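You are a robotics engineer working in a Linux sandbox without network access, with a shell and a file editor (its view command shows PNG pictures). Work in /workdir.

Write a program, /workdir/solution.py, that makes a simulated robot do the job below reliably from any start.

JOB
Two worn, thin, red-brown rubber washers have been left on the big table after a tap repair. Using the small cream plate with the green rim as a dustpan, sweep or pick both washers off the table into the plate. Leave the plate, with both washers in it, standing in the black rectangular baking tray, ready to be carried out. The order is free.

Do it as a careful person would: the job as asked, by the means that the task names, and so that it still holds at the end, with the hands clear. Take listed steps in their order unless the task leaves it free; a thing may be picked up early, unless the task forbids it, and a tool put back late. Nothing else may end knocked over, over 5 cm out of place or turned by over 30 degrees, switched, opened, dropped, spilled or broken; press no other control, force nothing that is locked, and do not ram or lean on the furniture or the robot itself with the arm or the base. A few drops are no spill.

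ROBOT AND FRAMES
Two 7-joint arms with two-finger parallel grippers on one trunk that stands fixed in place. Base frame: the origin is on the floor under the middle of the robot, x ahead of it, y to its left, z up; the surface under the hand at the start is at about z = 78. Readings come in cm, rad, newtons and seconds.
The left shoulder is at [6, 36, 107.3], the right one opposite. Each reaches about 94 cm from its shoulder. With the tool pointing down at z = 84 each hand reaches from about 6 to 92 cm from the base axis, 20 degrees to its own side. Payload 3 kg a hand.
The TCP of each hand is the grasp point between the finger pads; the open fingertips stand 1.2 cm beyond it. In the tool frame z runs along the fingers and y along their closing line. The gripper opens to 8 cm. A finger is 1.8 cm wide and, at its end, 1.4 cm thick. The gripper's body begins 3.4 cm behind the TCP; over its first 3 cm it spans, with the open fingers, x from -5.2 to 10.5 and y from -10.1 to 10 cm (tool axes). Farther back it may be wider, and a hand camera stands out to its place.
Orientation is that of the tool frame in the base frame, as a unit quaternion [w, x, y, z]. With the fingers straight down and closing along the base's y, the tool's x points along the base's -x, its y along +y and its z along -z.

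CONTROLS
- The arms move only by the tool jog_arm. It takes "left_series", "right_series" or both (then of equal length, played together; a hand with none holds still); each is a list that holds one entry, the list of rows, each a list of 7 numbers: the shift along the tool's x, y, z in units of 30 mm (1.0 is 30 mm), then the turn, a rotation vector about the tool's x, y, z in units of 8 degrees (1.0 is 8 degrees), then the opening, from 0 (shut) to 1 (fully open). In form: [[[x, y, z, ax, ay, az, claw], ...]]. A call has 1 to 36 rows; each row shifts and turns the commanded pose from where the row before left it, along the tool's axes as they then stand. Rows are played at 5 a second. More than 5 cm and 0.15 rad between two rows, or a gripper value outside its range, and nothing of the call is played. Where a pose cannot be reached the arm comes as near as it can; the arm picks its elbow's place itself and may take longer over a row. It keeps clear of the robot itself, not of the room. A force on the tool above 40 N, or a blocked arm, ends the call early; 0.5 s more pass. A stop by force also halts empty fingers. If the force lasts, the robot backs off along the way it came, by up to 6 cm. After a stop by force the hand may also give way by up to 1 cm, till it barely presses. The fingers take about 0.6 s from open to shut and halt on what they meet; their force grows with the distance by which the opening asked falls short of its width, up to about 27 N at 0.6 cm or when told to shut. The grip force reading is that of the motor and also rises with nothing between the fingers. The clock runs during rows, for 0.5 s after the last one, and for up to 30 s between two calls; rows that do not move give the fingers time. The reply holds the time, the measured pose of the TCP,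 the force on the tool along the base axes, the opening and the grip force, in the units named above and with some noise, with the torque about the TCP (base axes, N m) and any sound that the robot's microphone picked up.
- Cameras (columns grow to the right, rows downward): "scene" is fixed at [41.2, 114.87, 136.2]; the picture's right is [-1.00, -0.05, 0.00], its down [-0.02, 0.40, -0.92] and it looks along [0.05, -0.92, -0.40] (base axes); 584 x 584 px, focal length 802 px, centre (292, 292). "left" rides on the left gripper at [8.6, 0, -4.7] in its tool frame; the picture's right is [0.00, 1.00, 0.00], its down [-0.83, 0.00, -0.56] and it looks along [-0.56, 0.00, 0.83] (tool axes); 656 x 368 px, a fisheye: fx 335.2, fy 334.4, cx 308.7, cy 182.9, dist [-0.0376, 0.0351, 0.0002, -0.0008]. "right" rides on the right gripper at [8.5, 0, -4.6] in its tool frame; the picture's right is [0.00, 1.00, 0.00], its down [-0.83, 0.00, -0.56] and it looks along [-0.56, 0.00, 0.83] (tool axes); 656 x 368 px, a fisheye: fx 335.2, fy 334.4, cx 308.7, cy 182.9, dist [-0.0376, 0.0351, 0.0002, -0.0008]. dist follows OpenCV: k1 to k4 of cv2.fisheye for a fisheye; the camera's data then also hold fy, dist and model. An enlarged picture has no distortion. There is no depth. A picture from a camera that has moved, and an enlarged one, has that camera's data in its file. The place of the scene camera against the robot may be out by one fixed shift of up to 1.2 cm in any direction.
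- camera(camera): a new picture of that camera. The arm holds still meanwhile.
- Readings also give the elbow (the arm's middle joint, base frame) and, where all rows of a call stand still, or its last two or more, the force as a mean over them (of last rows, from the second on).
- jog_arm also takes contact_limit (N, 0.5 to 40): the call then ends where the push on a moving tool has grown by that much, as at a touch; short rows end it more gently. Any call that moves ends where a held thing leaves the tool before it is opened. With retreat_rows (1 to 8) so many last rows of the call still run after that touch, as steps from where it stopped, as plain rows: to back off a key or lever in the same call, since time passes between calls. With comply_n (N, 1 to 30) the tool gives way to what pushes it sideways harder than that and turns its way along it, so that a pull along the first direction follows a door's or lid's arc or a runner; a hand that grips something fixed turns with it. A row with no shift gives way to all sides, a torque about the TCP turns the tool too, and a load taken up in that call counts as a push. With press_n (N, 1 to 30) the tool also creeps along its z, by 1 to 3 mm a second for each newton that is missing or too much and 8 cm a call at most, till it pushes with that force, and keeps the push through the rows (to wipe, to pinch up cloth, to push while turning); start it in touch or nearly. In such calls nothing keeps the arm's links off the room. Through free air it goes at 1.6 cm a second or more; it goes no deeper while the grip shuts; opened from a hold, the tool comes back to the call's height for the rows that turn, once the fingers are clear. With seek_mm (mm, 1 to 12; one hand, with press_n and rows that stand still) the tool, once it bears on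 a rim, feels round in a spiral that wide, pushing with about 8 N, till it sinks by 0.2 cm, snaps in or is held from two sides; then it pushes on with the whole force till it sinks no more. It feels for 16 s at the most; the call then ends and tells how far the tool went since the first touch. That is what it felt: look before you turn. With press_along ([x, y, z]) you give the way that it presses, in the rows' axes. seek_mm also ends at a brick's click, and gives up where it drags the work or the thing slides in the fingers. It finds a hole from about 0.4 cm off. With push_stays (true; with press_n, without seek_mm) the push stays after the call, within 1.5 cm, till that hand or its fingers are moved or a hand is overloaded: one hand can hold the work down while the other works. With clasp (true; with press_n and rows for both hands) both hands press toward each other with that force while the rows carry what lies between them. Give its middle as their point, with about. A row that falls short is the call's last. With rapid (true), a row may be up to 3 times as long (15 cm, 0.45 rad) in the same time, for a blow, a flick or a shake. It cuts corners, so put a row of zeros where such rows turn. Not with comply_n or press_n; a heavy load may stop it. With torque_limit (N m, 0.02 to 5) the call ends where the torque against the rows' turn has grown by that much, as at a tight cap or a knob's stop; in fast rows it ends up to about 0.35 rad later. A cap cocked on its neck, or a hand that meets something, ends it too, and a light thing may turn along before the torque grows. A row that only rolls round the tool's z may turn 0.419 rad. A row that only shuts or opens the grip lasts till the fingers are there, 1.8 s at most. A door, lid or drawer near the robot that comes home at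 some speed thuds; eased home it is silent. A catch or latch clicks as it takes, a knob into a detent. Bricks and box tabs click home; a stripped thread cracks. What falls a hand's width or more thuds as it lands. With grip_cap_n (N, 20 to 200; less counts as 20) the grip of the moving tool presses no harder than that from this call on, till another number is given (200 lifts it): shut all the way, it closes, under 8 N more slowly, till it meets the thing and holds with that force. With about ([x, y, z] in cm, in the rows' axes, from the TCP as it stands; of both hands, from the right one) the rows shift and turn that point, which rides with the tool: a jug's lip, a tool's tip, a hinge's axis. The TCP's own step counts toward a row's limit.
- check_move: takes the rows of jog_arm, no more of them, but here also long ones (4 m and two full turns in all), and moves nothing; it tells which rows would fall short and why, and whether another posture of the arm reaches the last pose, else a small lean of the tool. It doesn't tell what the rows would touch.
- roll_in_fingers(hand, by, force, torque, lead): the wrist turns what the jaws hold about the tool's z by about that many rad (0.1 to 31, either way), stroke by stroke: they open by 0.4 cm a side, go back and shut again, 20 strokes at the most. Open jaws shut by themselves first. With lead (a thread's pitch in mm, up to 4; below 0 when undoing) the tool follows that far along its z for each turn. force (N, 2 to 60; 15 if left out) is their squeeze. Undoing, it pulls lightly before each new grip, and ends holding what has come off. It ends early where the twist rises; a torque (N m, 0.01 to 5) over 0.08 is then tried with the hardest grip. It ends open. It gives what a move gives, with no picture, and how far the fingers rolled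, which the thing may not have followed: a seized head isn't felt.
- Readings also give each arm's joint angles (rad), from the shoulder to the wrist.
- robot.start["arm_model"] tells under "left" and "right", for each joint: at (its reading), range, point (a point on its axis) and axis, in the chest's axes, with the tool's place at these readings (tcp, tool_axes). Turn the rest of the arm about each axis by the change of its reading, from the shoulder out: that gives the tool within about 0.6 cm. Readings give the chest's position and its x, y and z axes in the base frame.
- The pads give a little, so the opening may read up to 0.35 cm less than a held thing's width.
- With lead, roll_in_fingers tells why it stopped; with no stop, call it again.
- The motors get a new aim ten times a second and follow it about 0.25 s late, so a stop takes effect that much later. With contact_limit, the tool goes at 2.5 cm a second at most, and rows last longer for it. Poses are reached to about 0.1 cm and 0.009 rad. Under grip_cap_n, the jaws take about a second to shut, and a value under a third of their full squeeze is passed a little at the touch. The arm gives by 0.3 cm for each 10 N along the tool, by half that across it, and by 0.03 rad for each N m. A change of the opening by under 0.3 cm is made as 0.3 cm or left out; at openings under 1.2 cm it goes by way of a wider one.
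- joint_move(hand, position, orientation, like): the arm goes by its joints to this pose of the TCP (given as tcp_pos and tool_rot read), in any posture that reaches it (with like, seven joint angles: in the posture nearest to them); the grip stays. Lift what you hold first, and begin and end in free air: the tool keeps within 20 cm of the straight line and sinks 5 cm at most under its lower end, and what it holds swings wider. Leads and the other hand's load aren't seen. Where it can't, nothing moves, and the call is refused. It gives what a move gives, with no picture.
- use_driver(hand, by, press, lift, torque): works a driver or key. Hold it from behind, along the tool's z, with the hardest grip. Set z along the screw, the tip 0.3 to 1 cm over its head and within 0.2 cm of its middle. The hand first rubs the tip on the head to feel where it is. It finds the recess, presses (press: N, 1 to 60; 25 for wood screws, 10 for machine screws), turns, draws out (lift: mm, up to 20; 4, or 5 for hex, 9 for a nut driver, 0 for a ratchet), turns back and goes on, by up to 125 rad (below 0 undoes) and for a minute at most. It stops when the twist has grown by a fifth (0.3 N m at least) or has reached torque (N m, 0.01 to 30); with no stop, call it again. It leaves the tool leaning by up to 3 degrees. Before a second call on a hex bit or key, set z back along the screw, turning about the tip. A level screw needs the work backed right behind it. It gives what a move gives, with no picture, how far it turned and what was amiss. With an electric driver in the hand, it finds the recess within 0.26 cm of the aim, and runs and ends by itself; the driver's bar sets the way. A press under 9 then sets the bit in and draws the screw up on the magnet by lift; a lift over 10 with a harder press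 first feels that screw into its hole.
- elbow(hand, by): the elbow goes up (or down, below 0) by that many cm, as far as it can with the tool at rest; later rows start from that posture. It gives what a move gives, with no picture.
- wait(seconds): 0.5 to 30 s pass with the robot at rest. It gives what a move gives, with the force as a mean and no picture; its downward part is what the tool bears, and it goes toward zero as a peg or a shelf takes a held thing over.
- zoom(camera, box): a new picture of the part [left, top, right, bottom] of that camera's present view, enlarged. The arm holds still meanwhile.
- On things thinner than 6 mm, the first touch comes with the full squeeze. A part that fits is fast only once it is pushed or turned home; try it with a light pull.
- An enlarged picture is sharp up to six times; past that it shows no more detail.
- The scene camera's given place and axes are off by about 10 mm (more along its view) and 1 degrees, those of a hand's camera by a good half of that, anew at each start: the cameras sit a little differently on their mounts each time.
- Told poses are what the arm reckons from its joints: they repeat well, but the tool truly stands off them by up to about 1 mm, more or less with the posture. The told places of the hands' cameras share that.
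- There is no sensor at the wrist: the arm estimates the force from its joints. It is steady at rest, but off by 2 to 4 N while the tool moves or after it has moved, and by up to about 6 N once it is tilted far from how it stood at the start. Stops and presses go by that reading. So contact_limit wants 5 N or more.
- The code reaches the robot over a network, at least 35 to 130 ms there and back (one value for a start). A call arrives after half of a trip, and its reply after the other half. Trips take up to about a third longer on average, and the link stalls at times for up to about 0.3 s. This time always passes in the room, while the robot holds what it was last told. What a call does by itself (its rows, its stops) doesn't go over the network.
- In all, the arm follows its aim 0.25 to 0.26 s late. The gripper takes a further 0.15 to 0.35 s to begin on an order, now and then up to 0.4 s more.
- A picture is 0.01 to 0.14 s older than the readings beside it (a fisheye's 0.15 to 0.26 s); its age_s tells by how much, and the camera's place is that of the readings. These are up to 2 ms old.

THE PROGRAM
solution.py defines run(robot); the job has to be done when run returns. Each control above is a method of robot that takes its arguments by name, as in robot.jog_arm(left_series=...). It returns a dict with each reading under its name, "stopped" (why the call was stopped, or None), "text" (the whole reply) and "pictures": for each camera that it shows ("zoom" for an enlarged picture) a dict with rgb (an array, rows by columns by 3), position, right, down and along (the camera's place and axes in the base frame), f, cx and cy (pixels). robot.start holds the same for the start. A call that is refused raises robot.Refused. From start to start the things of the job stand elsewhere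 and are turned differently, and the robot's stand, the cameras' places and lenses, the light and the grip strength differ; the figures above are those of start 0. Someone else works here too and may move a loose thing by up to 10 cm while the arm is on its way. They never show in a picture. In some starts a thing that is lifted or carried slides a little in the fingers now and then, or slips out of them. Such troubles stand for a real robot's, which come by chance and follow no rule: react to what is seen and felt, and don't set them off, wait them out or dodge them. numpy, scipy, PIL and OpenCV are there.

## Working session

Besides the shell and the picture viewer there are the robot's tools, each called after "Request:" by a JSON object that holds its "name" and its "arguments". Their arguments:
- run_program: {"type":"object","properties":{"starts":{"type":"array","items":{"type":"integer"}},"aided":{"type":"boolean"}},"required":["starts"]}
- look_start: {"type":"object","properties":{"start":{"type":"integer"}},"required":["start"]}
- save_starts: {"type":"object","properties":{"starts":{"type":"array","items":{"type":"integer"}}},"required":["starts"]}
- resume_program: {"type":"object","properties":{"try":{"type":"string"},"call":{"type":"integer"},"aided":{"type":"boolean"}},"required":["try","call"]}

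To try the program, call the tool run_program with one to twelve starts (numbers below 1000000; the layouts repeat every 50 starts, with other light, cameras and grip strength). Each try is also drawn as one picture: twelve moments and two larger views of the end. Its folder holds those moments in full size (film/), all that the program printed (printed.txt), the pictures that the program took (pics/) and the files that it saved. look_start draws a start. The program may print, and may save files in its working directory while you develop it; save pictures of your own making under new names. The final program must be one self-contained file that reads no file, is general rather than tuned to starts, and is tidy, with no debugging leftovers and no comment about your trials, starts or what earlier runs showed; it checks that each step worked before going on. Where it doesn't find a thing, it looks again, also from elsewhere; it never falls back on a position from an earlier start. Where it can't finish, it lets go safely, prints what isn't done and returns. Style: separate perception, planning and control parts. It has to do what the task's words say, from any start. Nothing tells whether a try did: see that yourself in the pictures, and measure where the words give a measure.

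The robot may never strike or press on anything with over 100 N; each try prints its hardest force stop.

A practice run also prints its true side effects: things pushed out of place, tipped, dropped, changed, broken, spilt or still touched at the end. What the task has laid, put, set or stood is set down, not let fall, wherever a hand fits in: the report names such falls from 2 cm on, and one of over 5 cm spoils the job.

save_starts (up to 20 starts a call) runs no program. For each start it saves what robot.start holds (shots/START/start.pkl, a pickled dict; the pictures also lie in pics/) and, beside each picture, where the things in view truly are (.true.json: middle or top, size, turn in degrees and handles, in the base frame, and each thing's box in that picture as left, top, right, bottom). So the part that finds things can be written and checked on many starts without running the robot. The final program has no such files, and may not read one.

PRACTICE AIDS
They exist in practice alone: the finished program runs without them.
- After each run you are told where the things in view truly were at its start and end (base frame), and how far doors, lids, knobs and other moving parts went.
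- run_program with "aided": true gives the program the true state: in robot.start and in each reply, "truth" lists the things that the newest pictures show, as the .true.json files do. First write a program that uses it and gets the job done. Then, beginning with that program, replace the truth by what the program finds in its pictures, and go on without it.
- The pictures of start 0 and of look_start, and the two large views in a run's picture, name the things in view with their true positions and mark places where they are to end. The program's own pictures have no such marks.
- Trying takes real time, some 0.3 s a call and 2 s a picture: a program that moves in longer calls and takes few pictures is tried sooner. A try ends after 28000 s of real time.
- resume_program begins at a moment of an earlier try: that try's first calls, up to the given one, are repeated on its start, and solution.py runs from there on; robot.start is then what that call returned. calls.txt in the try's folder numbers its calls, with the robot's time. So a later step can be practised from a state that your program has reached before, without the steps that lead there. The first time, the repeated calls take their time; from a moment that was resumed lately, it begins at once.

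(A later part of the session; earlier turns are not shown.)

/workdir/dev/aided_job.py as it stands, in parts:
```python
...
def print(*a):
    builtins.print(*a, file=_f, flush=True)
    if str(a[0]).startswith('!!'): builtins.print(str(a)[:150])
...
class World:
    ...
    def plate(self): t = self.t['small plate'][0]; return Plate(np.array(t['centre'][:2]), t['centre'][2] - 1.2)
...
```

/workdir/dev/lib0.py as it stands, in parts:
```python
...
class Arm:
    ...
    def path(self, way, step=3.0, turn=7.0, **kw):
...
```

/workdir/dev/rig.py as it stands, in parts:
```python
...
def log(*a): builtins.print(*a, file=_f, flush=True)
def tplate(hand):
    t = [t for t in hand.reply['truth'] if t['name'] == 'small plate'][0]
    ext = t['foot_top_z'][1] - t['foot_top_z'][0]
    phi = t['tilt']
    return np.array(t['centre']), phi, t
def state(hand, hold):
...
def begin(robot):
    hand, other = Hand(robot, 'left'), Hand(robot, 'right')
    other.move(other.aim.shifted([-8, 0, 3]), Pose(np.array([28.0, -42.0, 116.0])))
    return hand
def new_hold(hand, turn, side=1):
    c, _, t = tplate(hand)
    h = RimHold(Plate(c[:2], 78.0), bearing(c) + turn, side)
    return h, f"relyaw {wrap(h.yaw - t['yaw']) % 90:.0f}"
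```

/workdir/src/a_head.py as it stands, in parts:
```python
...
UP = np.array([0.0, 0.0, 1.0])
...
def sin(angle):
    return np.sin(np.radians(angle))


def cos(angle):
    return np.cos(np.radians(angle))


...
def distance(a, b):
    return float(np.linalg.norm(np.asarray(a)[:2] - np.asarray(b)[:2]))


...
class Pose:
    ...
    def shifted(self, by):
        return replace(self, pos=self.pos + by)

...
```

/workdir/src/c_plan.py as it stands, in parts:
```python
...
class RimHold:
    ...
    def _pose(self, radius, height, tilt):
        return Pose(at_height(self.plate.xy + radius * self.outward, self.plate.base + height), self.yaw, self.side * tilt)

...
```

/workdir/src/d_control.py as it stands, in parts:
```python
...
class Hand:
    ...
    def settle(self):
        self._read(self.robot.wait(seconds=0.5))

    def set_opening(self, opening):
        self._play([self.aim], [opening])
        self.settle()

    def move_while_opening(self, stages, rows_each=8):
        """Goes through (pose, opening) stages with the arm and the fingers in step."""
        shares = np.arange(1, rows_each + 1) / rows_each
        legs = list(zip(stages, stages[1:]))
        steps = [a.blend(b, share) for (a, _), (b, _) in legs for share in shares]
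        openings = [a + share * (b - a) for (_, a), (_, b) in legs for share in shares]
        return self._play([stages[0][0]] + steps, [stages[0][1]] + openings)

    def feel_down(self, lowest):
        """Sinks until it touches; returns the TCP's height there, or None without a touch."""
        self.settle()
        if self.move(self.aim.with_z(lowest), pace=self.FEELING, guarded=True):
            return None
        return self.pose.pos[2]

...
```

View /workdir/runs/012_start0/pics/095_zoom.png

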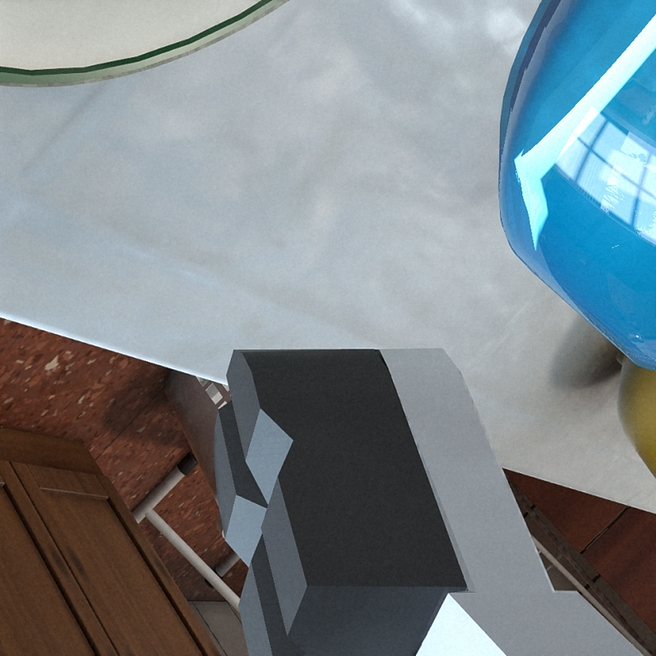

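```bash
cd /workdir && cat > dev/e8.py <<'EOF'
def held(hold, roll, tilt):
    r = np.interp(roll + tilt, (11, 17.5, 29, 43, 52), (7.2, 7.0, 6.7, 6.6, 6.55)) + 5.2
    z = np.interp(roll + tilt, (11, 29, 43), (1.43, 1.36, 1.25))
    return hold._pose(r * cos(roll) - z * sin(roll) - 5.2, r * sin(roll) + z * cos(roll), tilt)
def beside(hold, tilt, w, face, lift):
    z = lift + 1.25 * cos(tilt) + (w / 2 + 1.4) * sin(tilt)
    return hold._pose(face - w / 2 * cos(tilt) + (z - 2.0) * sin(tilt), z, tilt)
def run(robot):
    hand = begin(robot)
    play = hand._play
    out = []
    def logged(*a, **k):
        ok = play(*a, **k)
        if not ok: out.append('!!' + str([l[:100] for l in hand.reply['text'].split('\n') if 'reach' in l or 'stopped' in l])[:110] if 'contact_limit' not in k else '(touch)')
        return ok
    hand._play = logged
    go = hand.move
    TILT, W0 = 4.5, 6.5
    for turn, side, hover in ((-30, 1, -0.15), (-10, -1, 0.0), (-45, 1, 0.06), (10, -1, 0.12), (-20, 1, -0.15)):
        out.clear()
        hand.set_opening(W0)
        for _ in range(2):
            hold, info = new_hold(hand, turn, side)
            g = beside(hold, TILT, W0, 10.1, 0.0)
            go(g.shifted(6 * UP), g.shifted(3.2 * UP)); hand.settle()
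            if distance(tplate(hand)[0], hold.plate.xy) < 0.3: break
        go(g.shifted(0.6 * UP), pace=hand.SLOW, guarded=True)
        z = hand.feel_down(g.pos[2] - 0.6); hand.settle()
        dz = z - g.pos[2]
        out.append(f"touch {dz:.2f} Fz{hand.reply['left_contact_force'][2]}")
        go(beside(hold, TILT, W0, 10.1, dz + hover), beside(hold, TILT, W0, 8.7, dz + hover), pace=hand.SLOW); hand.settle()
        out.append(f"in z{hand.pose.pos[2] - g.pos[2]:.2f} Fz{hand.reply['left_contact_force'][2]}" + state(hand, hold))
        hand.move_while_opening([(hand.aim, W0), (beside(hold, TILT, 4.0, 8.6, dz + hover), 4.0), (beside(hold, 6, 2.9, 8.5, dz + 0.35), 2.9)], 4); out.append(state(hand, hold))
        hand.set_opening(0); out.append('shut' + state(hand, hold) + f"G{hand.reply['left_grip_force']} Fz{hand.reply['left_contact_force'][2]}")
        go(held(hold, 3, 7), held(hold, 6, 11), pace=hand.SLOW); out.append(state(hand, hold))
        if hand.opening > 2.3:
            out.append('NOT HOOKED')
        else:
            for roll, t in ((10, 19), (15, 27), (20, 33)):
                go(held(hold, roll, t), pace=hand.SLOW); out.append(state(hand, hold) + f"Fz{hand.reply['left_contact_force'][2]}")
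            go(hand.aim.shifted(3.4 * UP), pace=hand.CAREFUL); hand.settle(); out.append('AIR' + state(hand, hold))
            for roll, t in ((20, 33), (15, 27), (10, 19), (6, 11)):
                go(held(hold, roll, t), pace=hand.SLOW); out.append('v' + state(hand, hold))
        go(held(hold, 2.5, 6), pace=hand.SLOW); out.append('v' + state(hand, hold) + f"Fz{hand.reply['left_contact_force'][2]}")
        hand.move_while_opening([(hand.aim, hand.opening + 0.3), (beside(hold, 5, 4.0, 9.0, 0.2), 4.0), (beside(hold, 5, 5.6, 10.2, 0.15), 5.6)], 4); hand.settle(); out.append('open' + state(hand, hold))
        go(hand.aim.shifted(5 * UP), pace=hand.CAREFUL); out.append(f"end d{(tplate(hand)[0][:2] - hold.plate.xy) @ hold.outward:.1f}")
        log('hover', hover, ' '.join(out))
EOF
cat src/a_head.py src/c_plan.py src/d_control.py dev/rig.py dev/e8.py > solution.py
```

```text
(no output)
```

Request:
{"name": "run_program", "arguments": {"starts": [0,3,23], "aided": true}}

```text
start 0: the program ran to its end; ended at 245 s after 127 calls; force stops 0; side effects: none; picture: runs/013_start0/film.png
truly, at the start (base frame, cm): tap washer middle [57.6, 4.8, 78.1], turned -25.0 degrees; small plate middle [37.0, -21.6, 79.2], turned -133.0 degrees; tap washer middle [63.8, -14.4, 78.1], turned 45.0 degrees; baking tray middle [73.0, 16.0, 79.2], turned -53.0 degrees; empty carboy middle [72.4, -40.0, 103.0], turned 103.0 degrees; cork middle [65.7, -9.1, 79.2], turned 45.0 degrees; carboy cap middle [72.8, -41.7, 127.0], turned 45.0 degrees
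truly, at the end (base frame, cm): tap washer middle [57.6, 4.8, 78.1], turned -25.0 degrees; small plate middle [36.4, -22.5, 79.2], turned -132.0 degrees; tap washer middle [63.8, -14.4, 78.1], turned 45.0 degrees; baking tray middle [73.0, 16.0, 79.2], turned -53.0 degrees; cork middle [65.7, -9.1, 79.2], turned 45.0 degrees

start 3: the program ran to its end; ended at 235 s after 127 calls; force stops 0; side effects: none; picture: runs/013_start3/film.png
truly, at the start (base frame, cm): tap washer middle [59.1, 3.5, 78.1], turned -56.0 degrees; small plate middle [37.5, -18.9, 79.2], turned -28.0 degrees; tap washer middle [47.2, 13.4, 78.1], turned -137.0 degrees; baking tray middle [81.2, 12.6, 79.2], turned -122.0 degrees; cork middle [65.7, -9.1, 79.2], turned 45.0 degrees; empty carboy middle [72.4, -40.0, 103.0], turned 103.0 degrees; glass stopper middle [86.0, -32.5, 84.7], turned 45.0 degrees; disc player plug middle [85.2, 42.1, 81.2], turned 45.0 degrees; toy drone middle [94.3, -27.1, 79.5], turned 49.0 degrees
truly, at the end (base frame, cm): tap washer middle [59.1, 3.5, 78.1], turned -56.0 degrees; small plate middle [36.9, -19.6, 79.2], turned -37.0 degrees; tap washer middle [47.2, 13.4, 78.1], turned -137.0 degrees; baking tray middle [81.2, 12.6, 79.2], turned -122.0 degrees; cork middle [65.7, -9.1, 79.2], turned 45.0 degrees

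start 23: the program ran to its end; ended at 260 s after 138 calls; force stops 0; side effects: none; picture: runs/013_start23/film.png
truly, at the start (base frame, cm): tap washer middle [37.6, 39.6, 78.1], turned 90.0 degrees; small plate middle [45.0, 5.4, 79.2], turned -61.0 degrees; tap washer middle [37.0, 31.8, 78.1], turned 176.0 degrees; baking tray middle [38.2, 59.8, 79.2], turned -17.0 degrees; empty carboy middle [79.5, 18.0, 103.0], turned 148.0 degrees; cork middle [52.9, 35.0, 79.2], turned 90.0 degrees; disc player plug middle [30.5, 85.0, 81.2], turned 90.0 degrees
truly, at the end (base frame, cm): tap washer middle [37.6, 39.6, 78.1], turned 90.0 degrees; small plate middle [51.2, 8.2, 79.2], turned -63.0 degrees; tap washer middle [37.0, 31.8, 78.1], turned 176.0 degrees; baking tray middle [38.2, 59.8, 79.2], turned -17.0 degrees; cork middle [52.9, 35.0, 79.2], turned 90.0 degrees; empty carboy middle [79.8, 18.3, 103.0], turned 146.0 degrees
```

```bash
cd /workdir && for s in 0 3 23; do cat runs/013_start$s/log.txt; echo; done
```

```text
hover -0.15 (touch) touch -0.03 Fz-0.2 in z-0.05 Fz4.8[φ0 θ4 w6.6 s1.96 g-0.3 d-0.1] [φ3 θ7 w3.2 s2.34 g-1.1 d0.2] shut[φ5 θ8 w2.4 s2.42 g-1.1 d0.0]G26.8 Fz8.3 [φ8 θ12 w1.8 s2.80 g-1.3 d-0.1] [φ11 θ20 w1.1 s3.27 g-1.4 d-0.4]Fz4.1 [φ15 θ28 w0.7 s3.72 g-1.2 d-0.6]Fz0.9 [φ20 θ33 w0.5 s4.03 g-0.8 d-0.9]Fz-2.8 AIR[φ31 θ34 w0.6 s2.82 g-0.2 d-1.0] v[φ17 θ34 w1.0 s2.83 g-0.4 d-1.7] v[φ13 θ28 w1.3 s2.78 g-0.6 d-1.4] v[φ10 θ21 w1.6 s2.69 g-0.7 d-1.1] v[φ8 θ12 w1.7 s2.76 g-1.3 d-0.2] v[φ8 θ11 w1.8 s2.69 g-1.3 d-0.2]Fz15.4 open[φ0 θ5 w5.6 s1.67 g0.9 d-0.2] end d-0.2
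hover 0.0 (touch) touch -0.03 Fz1.8 in z0.02 Fz-0.2[φ0 θ5 w6.5 s1.92 g-0.4 d-0.3] [φ2 θ7 w3.1 s2.18 g-0.8 d0.1] shut[φ3 θ8 w2.4 s2.14 g-1.0 d0.0]G26.8 Fz5.3 [φ7 θ12 w1.7 s2.66 g-1.4 d0.0] [φ11 θ20 w1.1 s3.28 g-1.4 d-0.2]Fz2.1 [φ15 θ28 w0.7 s3.65 g-1.2 d-0.4]Fz0.6 [φ20 θ33 w0.5 s3.99 g-0.8 d-0.8]Fz-2.7 AIR[φ21 θ33 w0.5 s4.06 g-0.8 d-0.7] v[φ20 θ33 w0.5 s3.95 g-0.9 d-0.8] v[φ17 θ28 w0.6 s3.89 g-1.1 d-0.4] v[φ13 θ21 w0.9 s3.45 g-1.5 d-0.2] v[φ10 θ14 w1.4 s3.02 g-1.6 d0.0] v[φ9 θ11 w1.7 s2.90 g-1.4 d0.1]Fz19.4 open[φ0 θ5 w5.6 s1.66 g0.8 d-0.1] end d-0.1
hover 0.06 (touch) touch -0.04 Fz1.8 in z0.03 Fz0.0[φ0 θ5 w6.5 s1.90 g-0.3 d-0.4] [φ2 θ7 w3.0 s2.12 g-0.6 d-0.2] shut[φ4 θ8 w2.5 s2.28 g-0.9 d-0.2]G27.0 Fz4.4 [φ7 θ13 w1.8 s2.74 g-1.3 d0.0] [φ11 θ20 w1.1 s3.26 g-1.4 d-0.2]Fz1.8 [φ15 θ28 w0.8 s3.71 g-1.2 d-0.5]Fz0.5 [φ20 θ33 w0.6 s4.02 g-0.8 d-0.7]Fz-3.3 AIR[φ20 θ33 w0.6 s3.97 g-0.8 d-0.7] v[φ20 θ33 w0.6 s3.97 g-0.9 d-0.7] v[φ16 θ28 w0.7 s3.79 g-1.1 d-0.4] v[φ15 θ22 w1.1 s3.68 g-1.1 d-0.3] v[φ11 θ15 w1.4 s3.13 g-1.5 d-0.0] v[φ9 θ11 w1.8 s2.78 g-1.4 d0.1]Fz18.5 open[φ0 θ5 w5.6 s1.69 g0.8 d0.0] end d0.0
hover 0.12 (touch) touch -0.02 Fz1.3 in z0.10 Fz0.8[φ0 θ5 w6.5 s1.81 g-0.1 d-0.6] [φ1 θ6 w3.3 s1.84 g-0.2 d-0.5] shut[φ1 θ6 w3.3 s1.82 g-0.3 d-0.5]G26.3 Fz1.3 [φ4 θ12 w2.7 s1.70 g-0.2 d-1.0] NOT HOOKED v[φ0 θ7 w2.9 s1.22 g-0.1 d-0.9]Fz5.9 open[φ0 θ5 w5.6 s1.69 g1.5 d-0.8] end d-0.8
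hover -0.15 (touch) touch -0.02 Fz0.3 in z-0.05 Fz2.2[φ0 θ4 w6.6 s1.96 g-0.5 d-0.1] [φ3 θ7 w3.2 s2.33 g-1.0 d0.2] shut[φ4 θ8 w2.4 s2.31 g-1.1 d0.0]G26.5 Fz6.8 [φ7 θ12 w1.8 s2.62 g-1.3 d-0.1] [φ11 θ20 w1.1 s3.27 g-1.4 d-0.3]Fz1.8 [φ15 θ28 w0.8 s3.62 g-1.2 d-0.6]Fz-0.1 [φ20 θ33 w0.6 s3.95 g-0.8 d-0.8]Fz-2.9 AIR[φ21 θ33 w0.6 s4.07 g-0.7 d-0.7] v[φ20 θ33 w0.6 s3.92 g-0.8 d-0.7] v[φ16 θ28 w0.7 s3.79 g-1.2 d-0.4] v[φ12 θ21 w1.1 s3.41 g-1.4 d-0.1] v[φ11 θ15 w1.4 s3.15 g-1.5 d0.0] v[φ9 θ11 w1.9 s2.85 g-1.4 d0.1]Fz18.6 open[φ0 θ5 w5.6 s1.68 g0.6 d0.1] end d0.1

hover -0.15 (touch) touch 0.01 Fz0.6 in z-0.01 Fz3.4[φ0 θ4 w6.6 s1.92 g-0.5 d-0.1] [φ3 θ7 w3.1 s2.23 g-1.1 d0.2] shut[φ4 θ8 w2.3 s2.31 g-1.2 d0.1]G27.7 Fz7.9 [φ7 θ12 w1.8 s2.59 g-1.4 d-0.1] [φ11 θ20 w1.1 s3.27 g-1.4 d-0.3]Fz3.7 [φ15 θ28 w0.7 s3.69 g-1.2 d-0.5]Fz2.6 [φ20 θ33 w0.5 s4.02 g-0.9 d-0.7]Fz-0.2 AIR[φ20 θ33 w0.5 s3.95 g-0.9 d-0.7] v[φ20 θ33 w0.5 s4.00 g-0.9 d-0.7] v[φ16 θ28 w0.6 s3.81 g-1.3 d-0.3] v[φ13 θ21 w0.9 s3.44 g-1.6 d-0.1] v[φ11 θ14 w1.4 s3.05 g-1.6 d-0.0] v[φ9 θ11 w1.7 s2.80 g-1.5 d0.1]Fz17.9 open[φ0 θ5 w5.6 s1.67 g0.8 d-0.1] end d-0.1
hover 0.0 (touch) touch 0.04 Fz-0.7 in z0.03 Fz0.2[φ0 θ5 w6.6 s1.90 g-0.3 d-0.4] [φ2 θ7 w3.1 s2.09 g-0.9 d0.1] shut[φ4 θ8 w2.3 s2.34 g-1.1 d0.1]G27.9 Fz7.8 [φ7 θ12 w1.8 s2.70 g-1.3 d0.0] [φ11 θ20 w1.1 s3.31 g-1.3 d-0.2]Fz3.6 [φ15 θ28 w0.7 s3.60 g-1.2 d-0.5]Fz3.1 [φ20 θ33 w0.5 s4.05 g-0.8 d-0.8]Fz-2.9 AIR[φ20 θ33 w0.5 s3.97 g-0.8 d-0.8] v[φ20 θ33 w0.5 s4.00 g-0.7 d-0.8] v[φ16 θ29 w0.6 s3.82 g-1.1 d-0.4] v[φ13 θ21 w0.9 s3.51 g-1.4 d-0.2] v[φ10 θ15 w1.4 s3.09 g-1.5 d-0.0] v[φ8 θ11 w1.7 s2.66 g-1.5 d0.0]Fz19.8 open[φ0 θ5 w5.6 s1.71 g0.8 d-0.0] end d-0.0
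hover 0.06 (touch) touch -0.00 Fz0.3 in z-0.00 Fz-1.2[φ0 θ4 w6.5 s1.92 g-0.4 d-0.3] [φ2 θ7 w3.0 s2.07 g-0.6 d-0.2] shut[φ4 θ8 w2.4 s2.28 g-1.1 d0.0]G28.4 Fz7.8 [φ7 θ12 w1.8 s2.64 g-1.4 d0.0] [φ11 θ20 w1.2 s3.26 g-1.4 d-0.2]Fz2.8 [φ15 θ28 w0.7 s3.68 g-1.2 d-0.5]Fz2.9 [φ20 θ33 w0.5 s4.05 g-0.8 d-0.7]Fz-1.3 AIR[φ20 θ33 w0.5 s3.90 g-0.9 d-0.7] v[φ20 θ33 w0.5 s3.99 g-0.9 d-0.7] v[φ16 θ28 w0.7 s3.76 g-1.3 d-0.4] v[φ12 θ20 w1.1 s3.39 g-1.5 d-0.1] v[φ11 θ15 w1.4 s3.09 g-1.6 d0.0] v[φ9 θ11 w1.8 s2.77 g-1.4 d0.1]Fz20.4 open[φ0 θ5 w5.6 s1.63 g0.9 d-0.1] end d-0.1
hover 0.12 (touch) touch 0.03 Fz-0.1 in z0.16 Fz0.0[φ0 θ5 w6.5 s1.74 g-0.1 d-0.7] [φ1 θ7 w3.4 s1.76 g-0.1 d-0.6] shut[φ1 θ7 w3.4 s1.75 g-0.1 d-0.6]G25.7 Fz-0.3 [φ3 θ12 w2.8 s1.59 g-0.1 d-1.0] NOT HOOKED v[φ0 θ7 w3.0 s1.23 g-0.1 d-0.9]Fz4.8 open[φ0 θ5 w5.6 s1.64 g1.6 d-0.8] end d-0.8
hover -0.15 (touch) touch 0.03 Fz-0.5 in z0.01 Fz3.6[φ0 θ4 w6.6 s1.91 g-0.5 d-0.1] [φ3 θ7 w3.2 s2.31 g-1.1 d0.2] shut[φ5 θ8 w2.5 s2.38 g-1.0 d0.0]G27.8 Fz9.4 [φ8 θ12 w1.8 s2.83 g-1.3 d0.0] [φ11 θ20 w1.2 s3.37 g-1.4 d-0.3]Fz3.2 [φ15 θ28 w0.8 s3.59 g-1.2 d-0.6]Fz3.0 [φ19 θ33 w0.6 s3.90 g-0.9 d-0.8]Fz-0.1 AIR[φ21 θ33 w0.6 s3.98 g-0.8 d-0.7] v[φ20 θ33 w0.6 s3.91 g-0.8 d-0.8] v[φ16 θ28 w0.7 s3.78 g-1.2 d-0.4] v[φ12 θ20 w1.1 s3.40 g-1.4 d-0.2] v[φ11 θ15 w1.4 s3.14 g-1.5 d-0.1] v[φ9 θ11 w1.8 s2.80 g-1.4 d0.1]Fz20.2 open[φ0 θ5 w5.6 s1.70 g0.7 d0.0] end d0.0

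hover -0.15 (touch) touch -0.03 Fz-0.3 in z-0.07 Fz2.9[φ0 θ4 w6.6 s1.97 g-0.3 d-0.1] [φ3 θ7 w3.2 s2.33 g-1.1 d0.4] shut[φ4 θ8 w2.6 s2.34 g-1.1 d0.2]G26.8 Fz6.9 [φ8 θ12 w1.9 s2.84 g-1.3 d0.1] [φ11 θ20 w1.2 s3.26 g-1.4 d-0.2]Fz1.8 [φ15 θ28 w0.8 s3.71 g-1.2 d-0.5]Fz1.3 [φ20 θ33 w0.6 s4.01 g-0.8 d-0.7]Fz-2.7 AIR[φ21 θ33 w0.6 s4.06 g-0.7 d-0.7] v[φ20 θ33 w0.6 s4.00 g-0.8 d-0.7] v[φ16 θ28 w0.7 s3.79 g-1.2 d-0.4] v[φ12 θ21 w1.1 s3.42 g-1.4 d0.0] v[φ11 θ15 w1.4 s3.09 g-1.6 d0.0] v[φ9 θ11 w1.8 s2.80 g-1.4 d0.1]Fz19.5 open[φ0 θ5 w5.6 s1.66 g0.6 d0.1] end d0.1
hover 0.0 (touch) touch -0.02 Fz1.0 in z-0.00 Fz-1.7[φ0 θ4 w6.5 s1.91 g-0.3 d-0.5] [φ2 θ7 w3.1 s2.18 g-0.6 d-0.3] shut[φ3 θ8 w2.6 s2.24 g-0.7 d-0.4]G26.8 Fz5.5 [φ7 θ12 w1.9 s2.70 g-1.2 d-0.1] [φ11 θ20 w1.2 s3.30 g-1.3 d-0.3]Fz4.8 [φ15 θ28 w0.8 s3.69 g-1.0 d-0.6]Fz1.5 [φ20 θ33 w0.6 s3.96 g-0.7 d-0.9]Fz-1.6 AIR[φ21 θ33 w0.6 s3.96 g-0.7 d-0.8] v[φ20 θ33 w0.6 s3.98 g-0.8 d-0.8] v[φ16 θ28 w0.7 s3.78 g-1.1 d-0.6] v[φ12 θ20 w1.1 s3.40 g-1.4 d-0.2] v[φ10 θ15 w1.4 s3.08 g-1.5 d0.1] v[φ8 θ11 w1.9 s2.78 g-1.3 d0.1]Fz20.7 open[φ0 θ5 w5.6 s1.74 g0.6 d0.1] end d0.1
hover 0.06 (touch) touch -0.03 Fz-0.6 in z-0.02 Fz0.7[φ0 θ5 w6.5 s1.96 g-0.4 d-0.3] [φ2 θ7 w3.0 s2.07 g-0.7 d-0.1] shut[φ4 θ8 w2.5 s2.34 g-0.9 d-0.2]G27.0 Fz6.2 [φ8 θ13 w1.7 s2.86 g-1.4 d0.0] [φ11 θ20 w1.1 s3.23 g-1.4 d-0.2]Fz1.6 [φ16 θ28 w0.7 s3.86 g-1.1 d-0.5]Fz0.0 [φ20 θ33 w0.5 s4.08 g-0.8 d-0.7]Fz-4.4 AIR[φ20 θ33 w0.5 s4.01 g-0.8 d-0.7] v[φ20 θ33 w0.5 s4.07 g-0.8 d-0.7] v[φ16 θ28 w0.6 s3.81 g-1.3 d-0.3] v[φ13 θ21 w0.9 s3.53 g-1.4 d-0.1] v[φ11 θ15 w1.3 s3.09 g-1.6 d-0.0] v[φ10 θ11 w1.6 s2.90 g-1.4 d0.1]Fz18.0 open[φ0 θ6 w5.6 s1.76 g0.7 d-0.0] end d-0.0
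hover 0.12 (touch) touch -0.06 Fz0.1 in z0.02 Fz1.0[φ0 θ5 w6.5 s1.89 g-0.1 d-0.6] [φ2 θ7 w3.0 s2.07 g-0.5 d-0.3] shut[φ3 θ8 w2.6 s2.29 g-0.7 d-0.3]G26.8 Fz4.7 [φ7 θ12 w1.9 s2.69 g-1.2 d-0.1] [φ11 θ20 w1.2 s3.29 g-1.3 d-0.3]Fz1.6 [φ15 θ28 w0.8 s3.62 g-1.1 d-0.6]Fz1.5 [φ20 θ33 w0.6 s4.02 g-0.8 d-0.8]Fz-0.8 AIR[φ20 θ33 w0.6 s3.96 g-0.8 d-0.8] v[φ20 θ33 w0.6 s3.93 g-0.8 d-0.8] v[φ16 θ28 w0.7 s3.73 g-1.1 d-0.5] v[φ12 θ21 w1.1 s3.44 g-1.4 d-0.2] v[φ10 θ15 w1.4 s3.09 g-1.5 d-0.1] v[φ8 θ11 w1.9 s2.78 g-1.3 d0.0]Fz20.9 open[φ0 θ6 w5.6 s1.72 g0.7 d0.0] end d0.0
hover -0.15 (touch) touch -0.03 Fz0.0 in z-0.05 Fz2.7[φ0 θ4 w6.5 s1.97 g-0.5 d-0.1] [φ3 θ7 w3.2 s2.33 g-1.1 d0.4] shut[φ4 θ8 w2.5 s2.32 g-1.2 d0.3]G27.2 Fz6.3 [φ7 θ12 w1.8 s2.61 g-1.4 d0.0] [φ11 θ20 w1.1 s3.29 g-1.4 d-0.3]Fz2.1 [φ16 θ27 w0.7 s3.84 g-1.2 d-0.4]Fz-1.2 [φ20 θ33 w0.5 s4.02 g-0.9 d-0.7]Fz-3.7 AIR[φ21 θ33 w0.5 s4.11 g-0.8 d-0.7] v[φ20 θ33 w0.5 s3.97 g-0.9 d-0.7] v[φ17 θ28 w0.6 s3.91 g-1.1 d-0.4] v[φ13 θ21 w0.9 s3.46 g-1.5 d-0.1] v[φ11 θ15 w1.3 s3.20 g-1.6 d0.1] v[φ9 θ11 w1.6 s2.87 g-1.6 d0.2]Fz20.2 open[φ0 θ5 w5.6 s1.68 g0.6 d0.1] end d0.1
```

```bash
cd /workdir && cat > dev/data.py <<'EOF'
import pickle, glob, cv2, numpy as np
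def load(run):
    L = pickle.load(open(f'{run}/log.pkl', 'rb'))
    for e in L:
        e['pic']['rgb'] = cv2.imdecode(e['pic']['rgb'], cv2.IMREAD_COLOR)
    return L
def sheet(imgs, out, cols=3, w=520, labels=None):
    ims = []
    for i, im in enumerate(imgs):
        if im.ndim == 2: im = np.dstack([im] * 3)
        im = cv2.resize(np.clip(im, 0, 255).astype(np.uint8), (w, int(round(w * imgs[0].shape[0] / imgs[0].shape[1]))), interpolation=cv2.INTER_AREA)
        if labels: cv2.putText(im, str(labels[i]), (4, 14), 0, 0.45, (255, 255, 0), 1)
        ims.append(im)
    while len(ims) % cols: ims.append(np.zeros_like(ims[0]))
    cv2.imwrite(out, np.vstack([np.hstack(ims[i:i + cols]) for i in range(0, len(ims), cols)])[:, :, ::-1])
OLD = sorted(r for r in glob.glob('runs/00[89]_*'))
EOF
python3 - <<'EOF'
import sys; sys.path.insert(0,'dev')
from data import *
ims=[];lab=[]
for r in OLD:
    L=load(r)
    ims.append(L[0]['pic']['rgb']); lab.append(r[5:]+' '+L[0]['tag'])
    if len(ims) in (10,): pass
ims.append(load(OLD[0])[1]['pic']['rgb']); lab.append('s1')
ims.append(load(OLD[1])[1]['pic']['rgb']); lab.append('s1')
sheet(ims,'dev/t.png',3,560,lab)
print({k:(v if k!='rgb' else v.shape) for k,v in L[0]['pic'].items()})
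d=pickle.load(open('shots/0/start.pkl','rb'))
for j in d['arm_model']['left'].items(): print(str(j)[:900])
import os
P=np.array([[*pickle.load(open(f'shots/{s}/start.pkl','rb'))[k+'_tcp_pos']] for s in range(30) for k in ('left','right')]).reshape(30,6)
print(P.min(0),P.max(0))
EOF
```

```text
{'position': array([ 43.61,   8.07, 127.44]), 'right': array([-2.4e-03,  1.0e+00,  7.0e-04]), 'down': array([0.97  , 0.0021, 0.243 ]), 'along': array([ 0.243 ,  0.0012, -0.97  ]), 'f': 335.2, 'cx': 308.7, 'cy': 182.9, 'fy': 334.4, 'dist': array([-0.0376,  0.0351,  0.0002, -0.0008]), 'model': 'fisheye', 'age_s': 0.187, 'rgb': (368, 656, 3)}
('at', [0.39584, -0.11816, 0.09582, 2.24083, 0.01326, 1.01823, 0.48381])
('range', [[-2.86234, 2.86234], [-1.72788, 1.72788], [-2.86234, 2.86234], [0.10472, 3.03687], [-2.86234, 2.86234], [-0.57596, 3.12414], [-3.64774, 2.07694]])
('point', [[6.0, 36.0, 0.0], [6.0, 36.0, 0.0], [2.57, 37.44, 31.38], [9.79, 33.56, 32.35], [42.5, 16.24, 19.22], [42.5, 16.24, 19.22], [50.29, 12.14, 8.52]])
('axis', [[0.0, 0.0, -1.0], [0.3857, 0.9226, 0.0], [0.1087, -0.0454, -0.993], [0.4715, 0.8818, 0.0113], [-0.7534, 0.3962, 0.5248], [0.4654, 0.8851, 0.0], [-0.0001, 0.0, 1.0]])
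('slides', [False, False, False, False, False, False, False])
('tcp', [50.29, 12.14, -1.48])
('tool_axes', [[-1.0, 0.0002, -0.0001], [0.0002, 1.0, 0.0], [0.0001, 0.0, -1.0]])
[ 35.55  12.12  98.4   40.68 -28.22  98.21] [ 65.19  55.28 109.11  65.6    8.73 109.14]
```

View /workdir/dev/t.png

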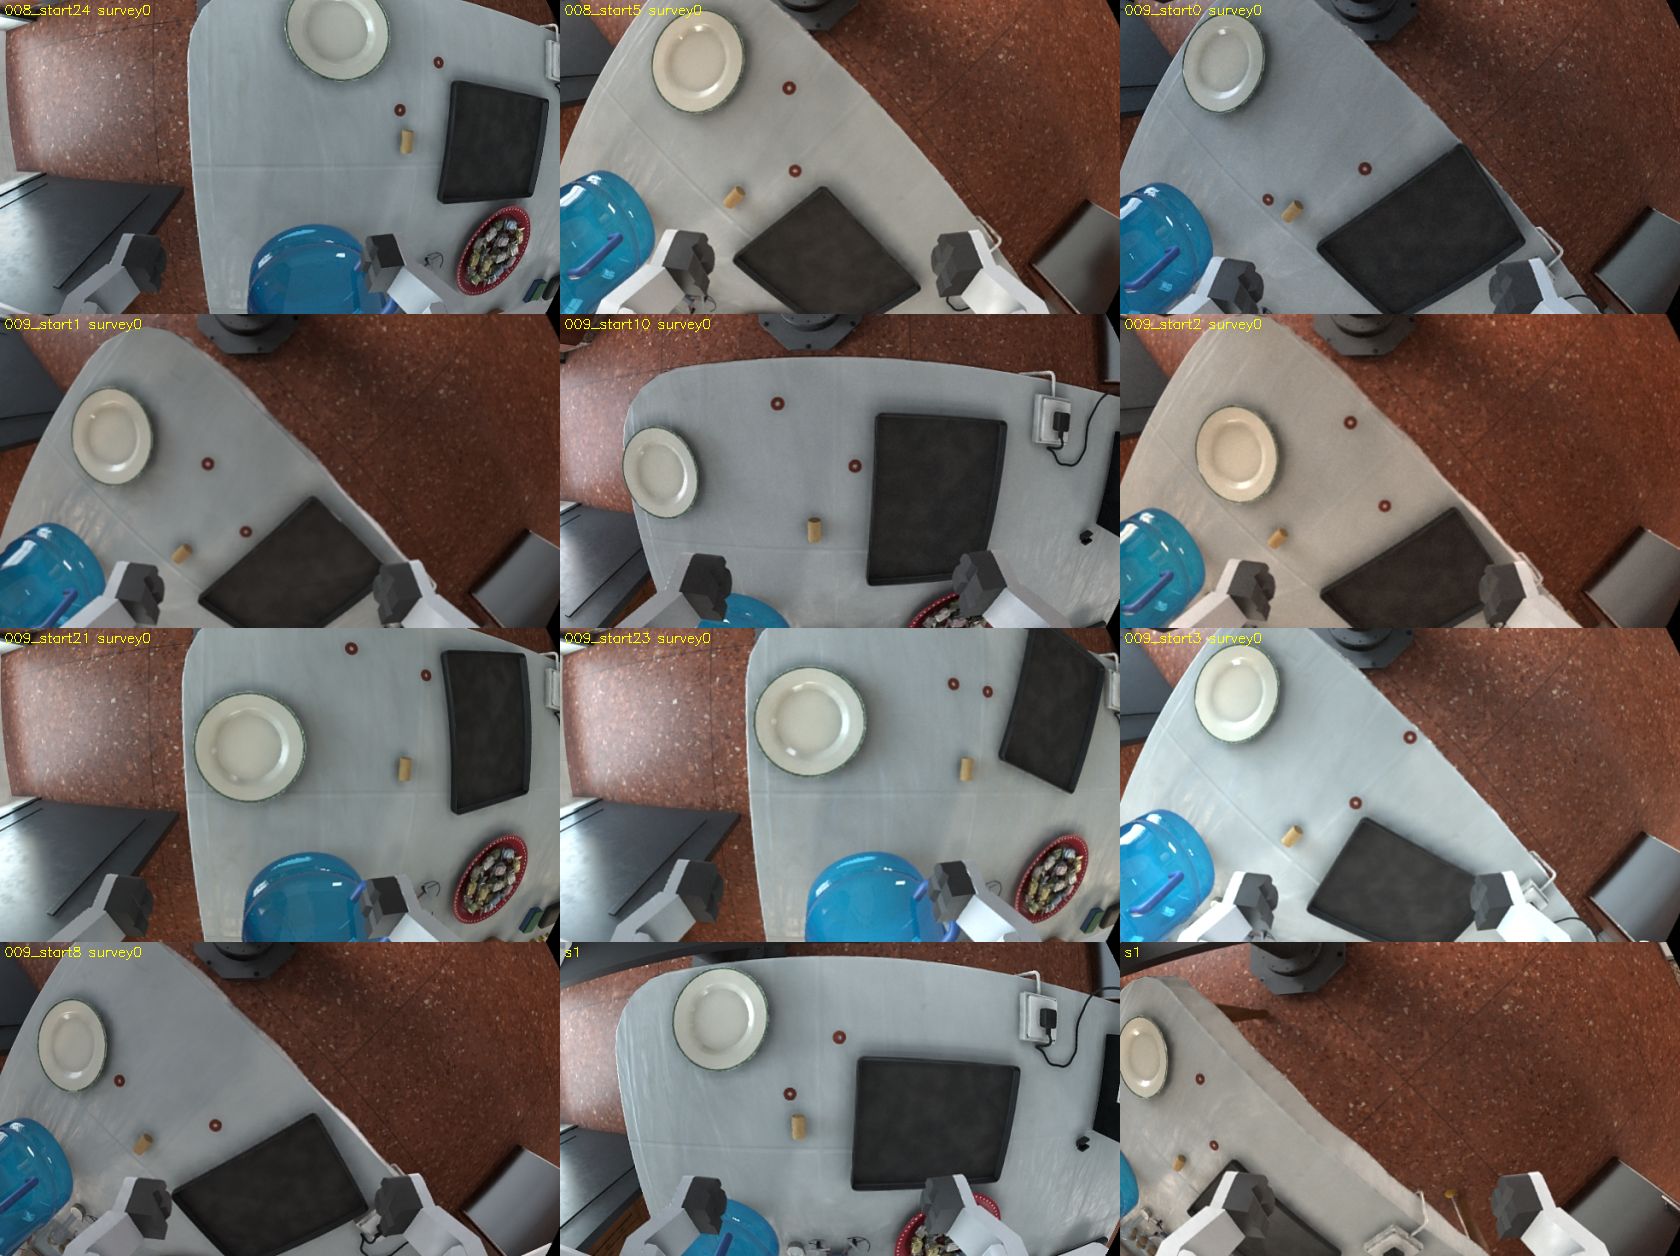

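```bash
cd /workdir && python3 - <<'EOF'
import sys; sys.path.insert(0,'dev')
from data import *
ims=[];lab=[]
for r,tags in (('runs/009_start21',('tray','plate','pre','placed','washer_hi','washer_lo','held','before','above','laid')),('runs/008_start5',('placed','washer_lo','laid'))):
    L=load(r); seen=set()
    for e in L:
        if e['tag'] in tags and (e['tag'] not in seen or e['tag']=='laid'):
            seen.add(e['tag']); ims.append(e['pic']['rgb']); lab.append(r[5:]+' '+e['tag'])
sheet(ims,'dev/t.png',3,520,lab)
EOF
```

```text
(no output)
```

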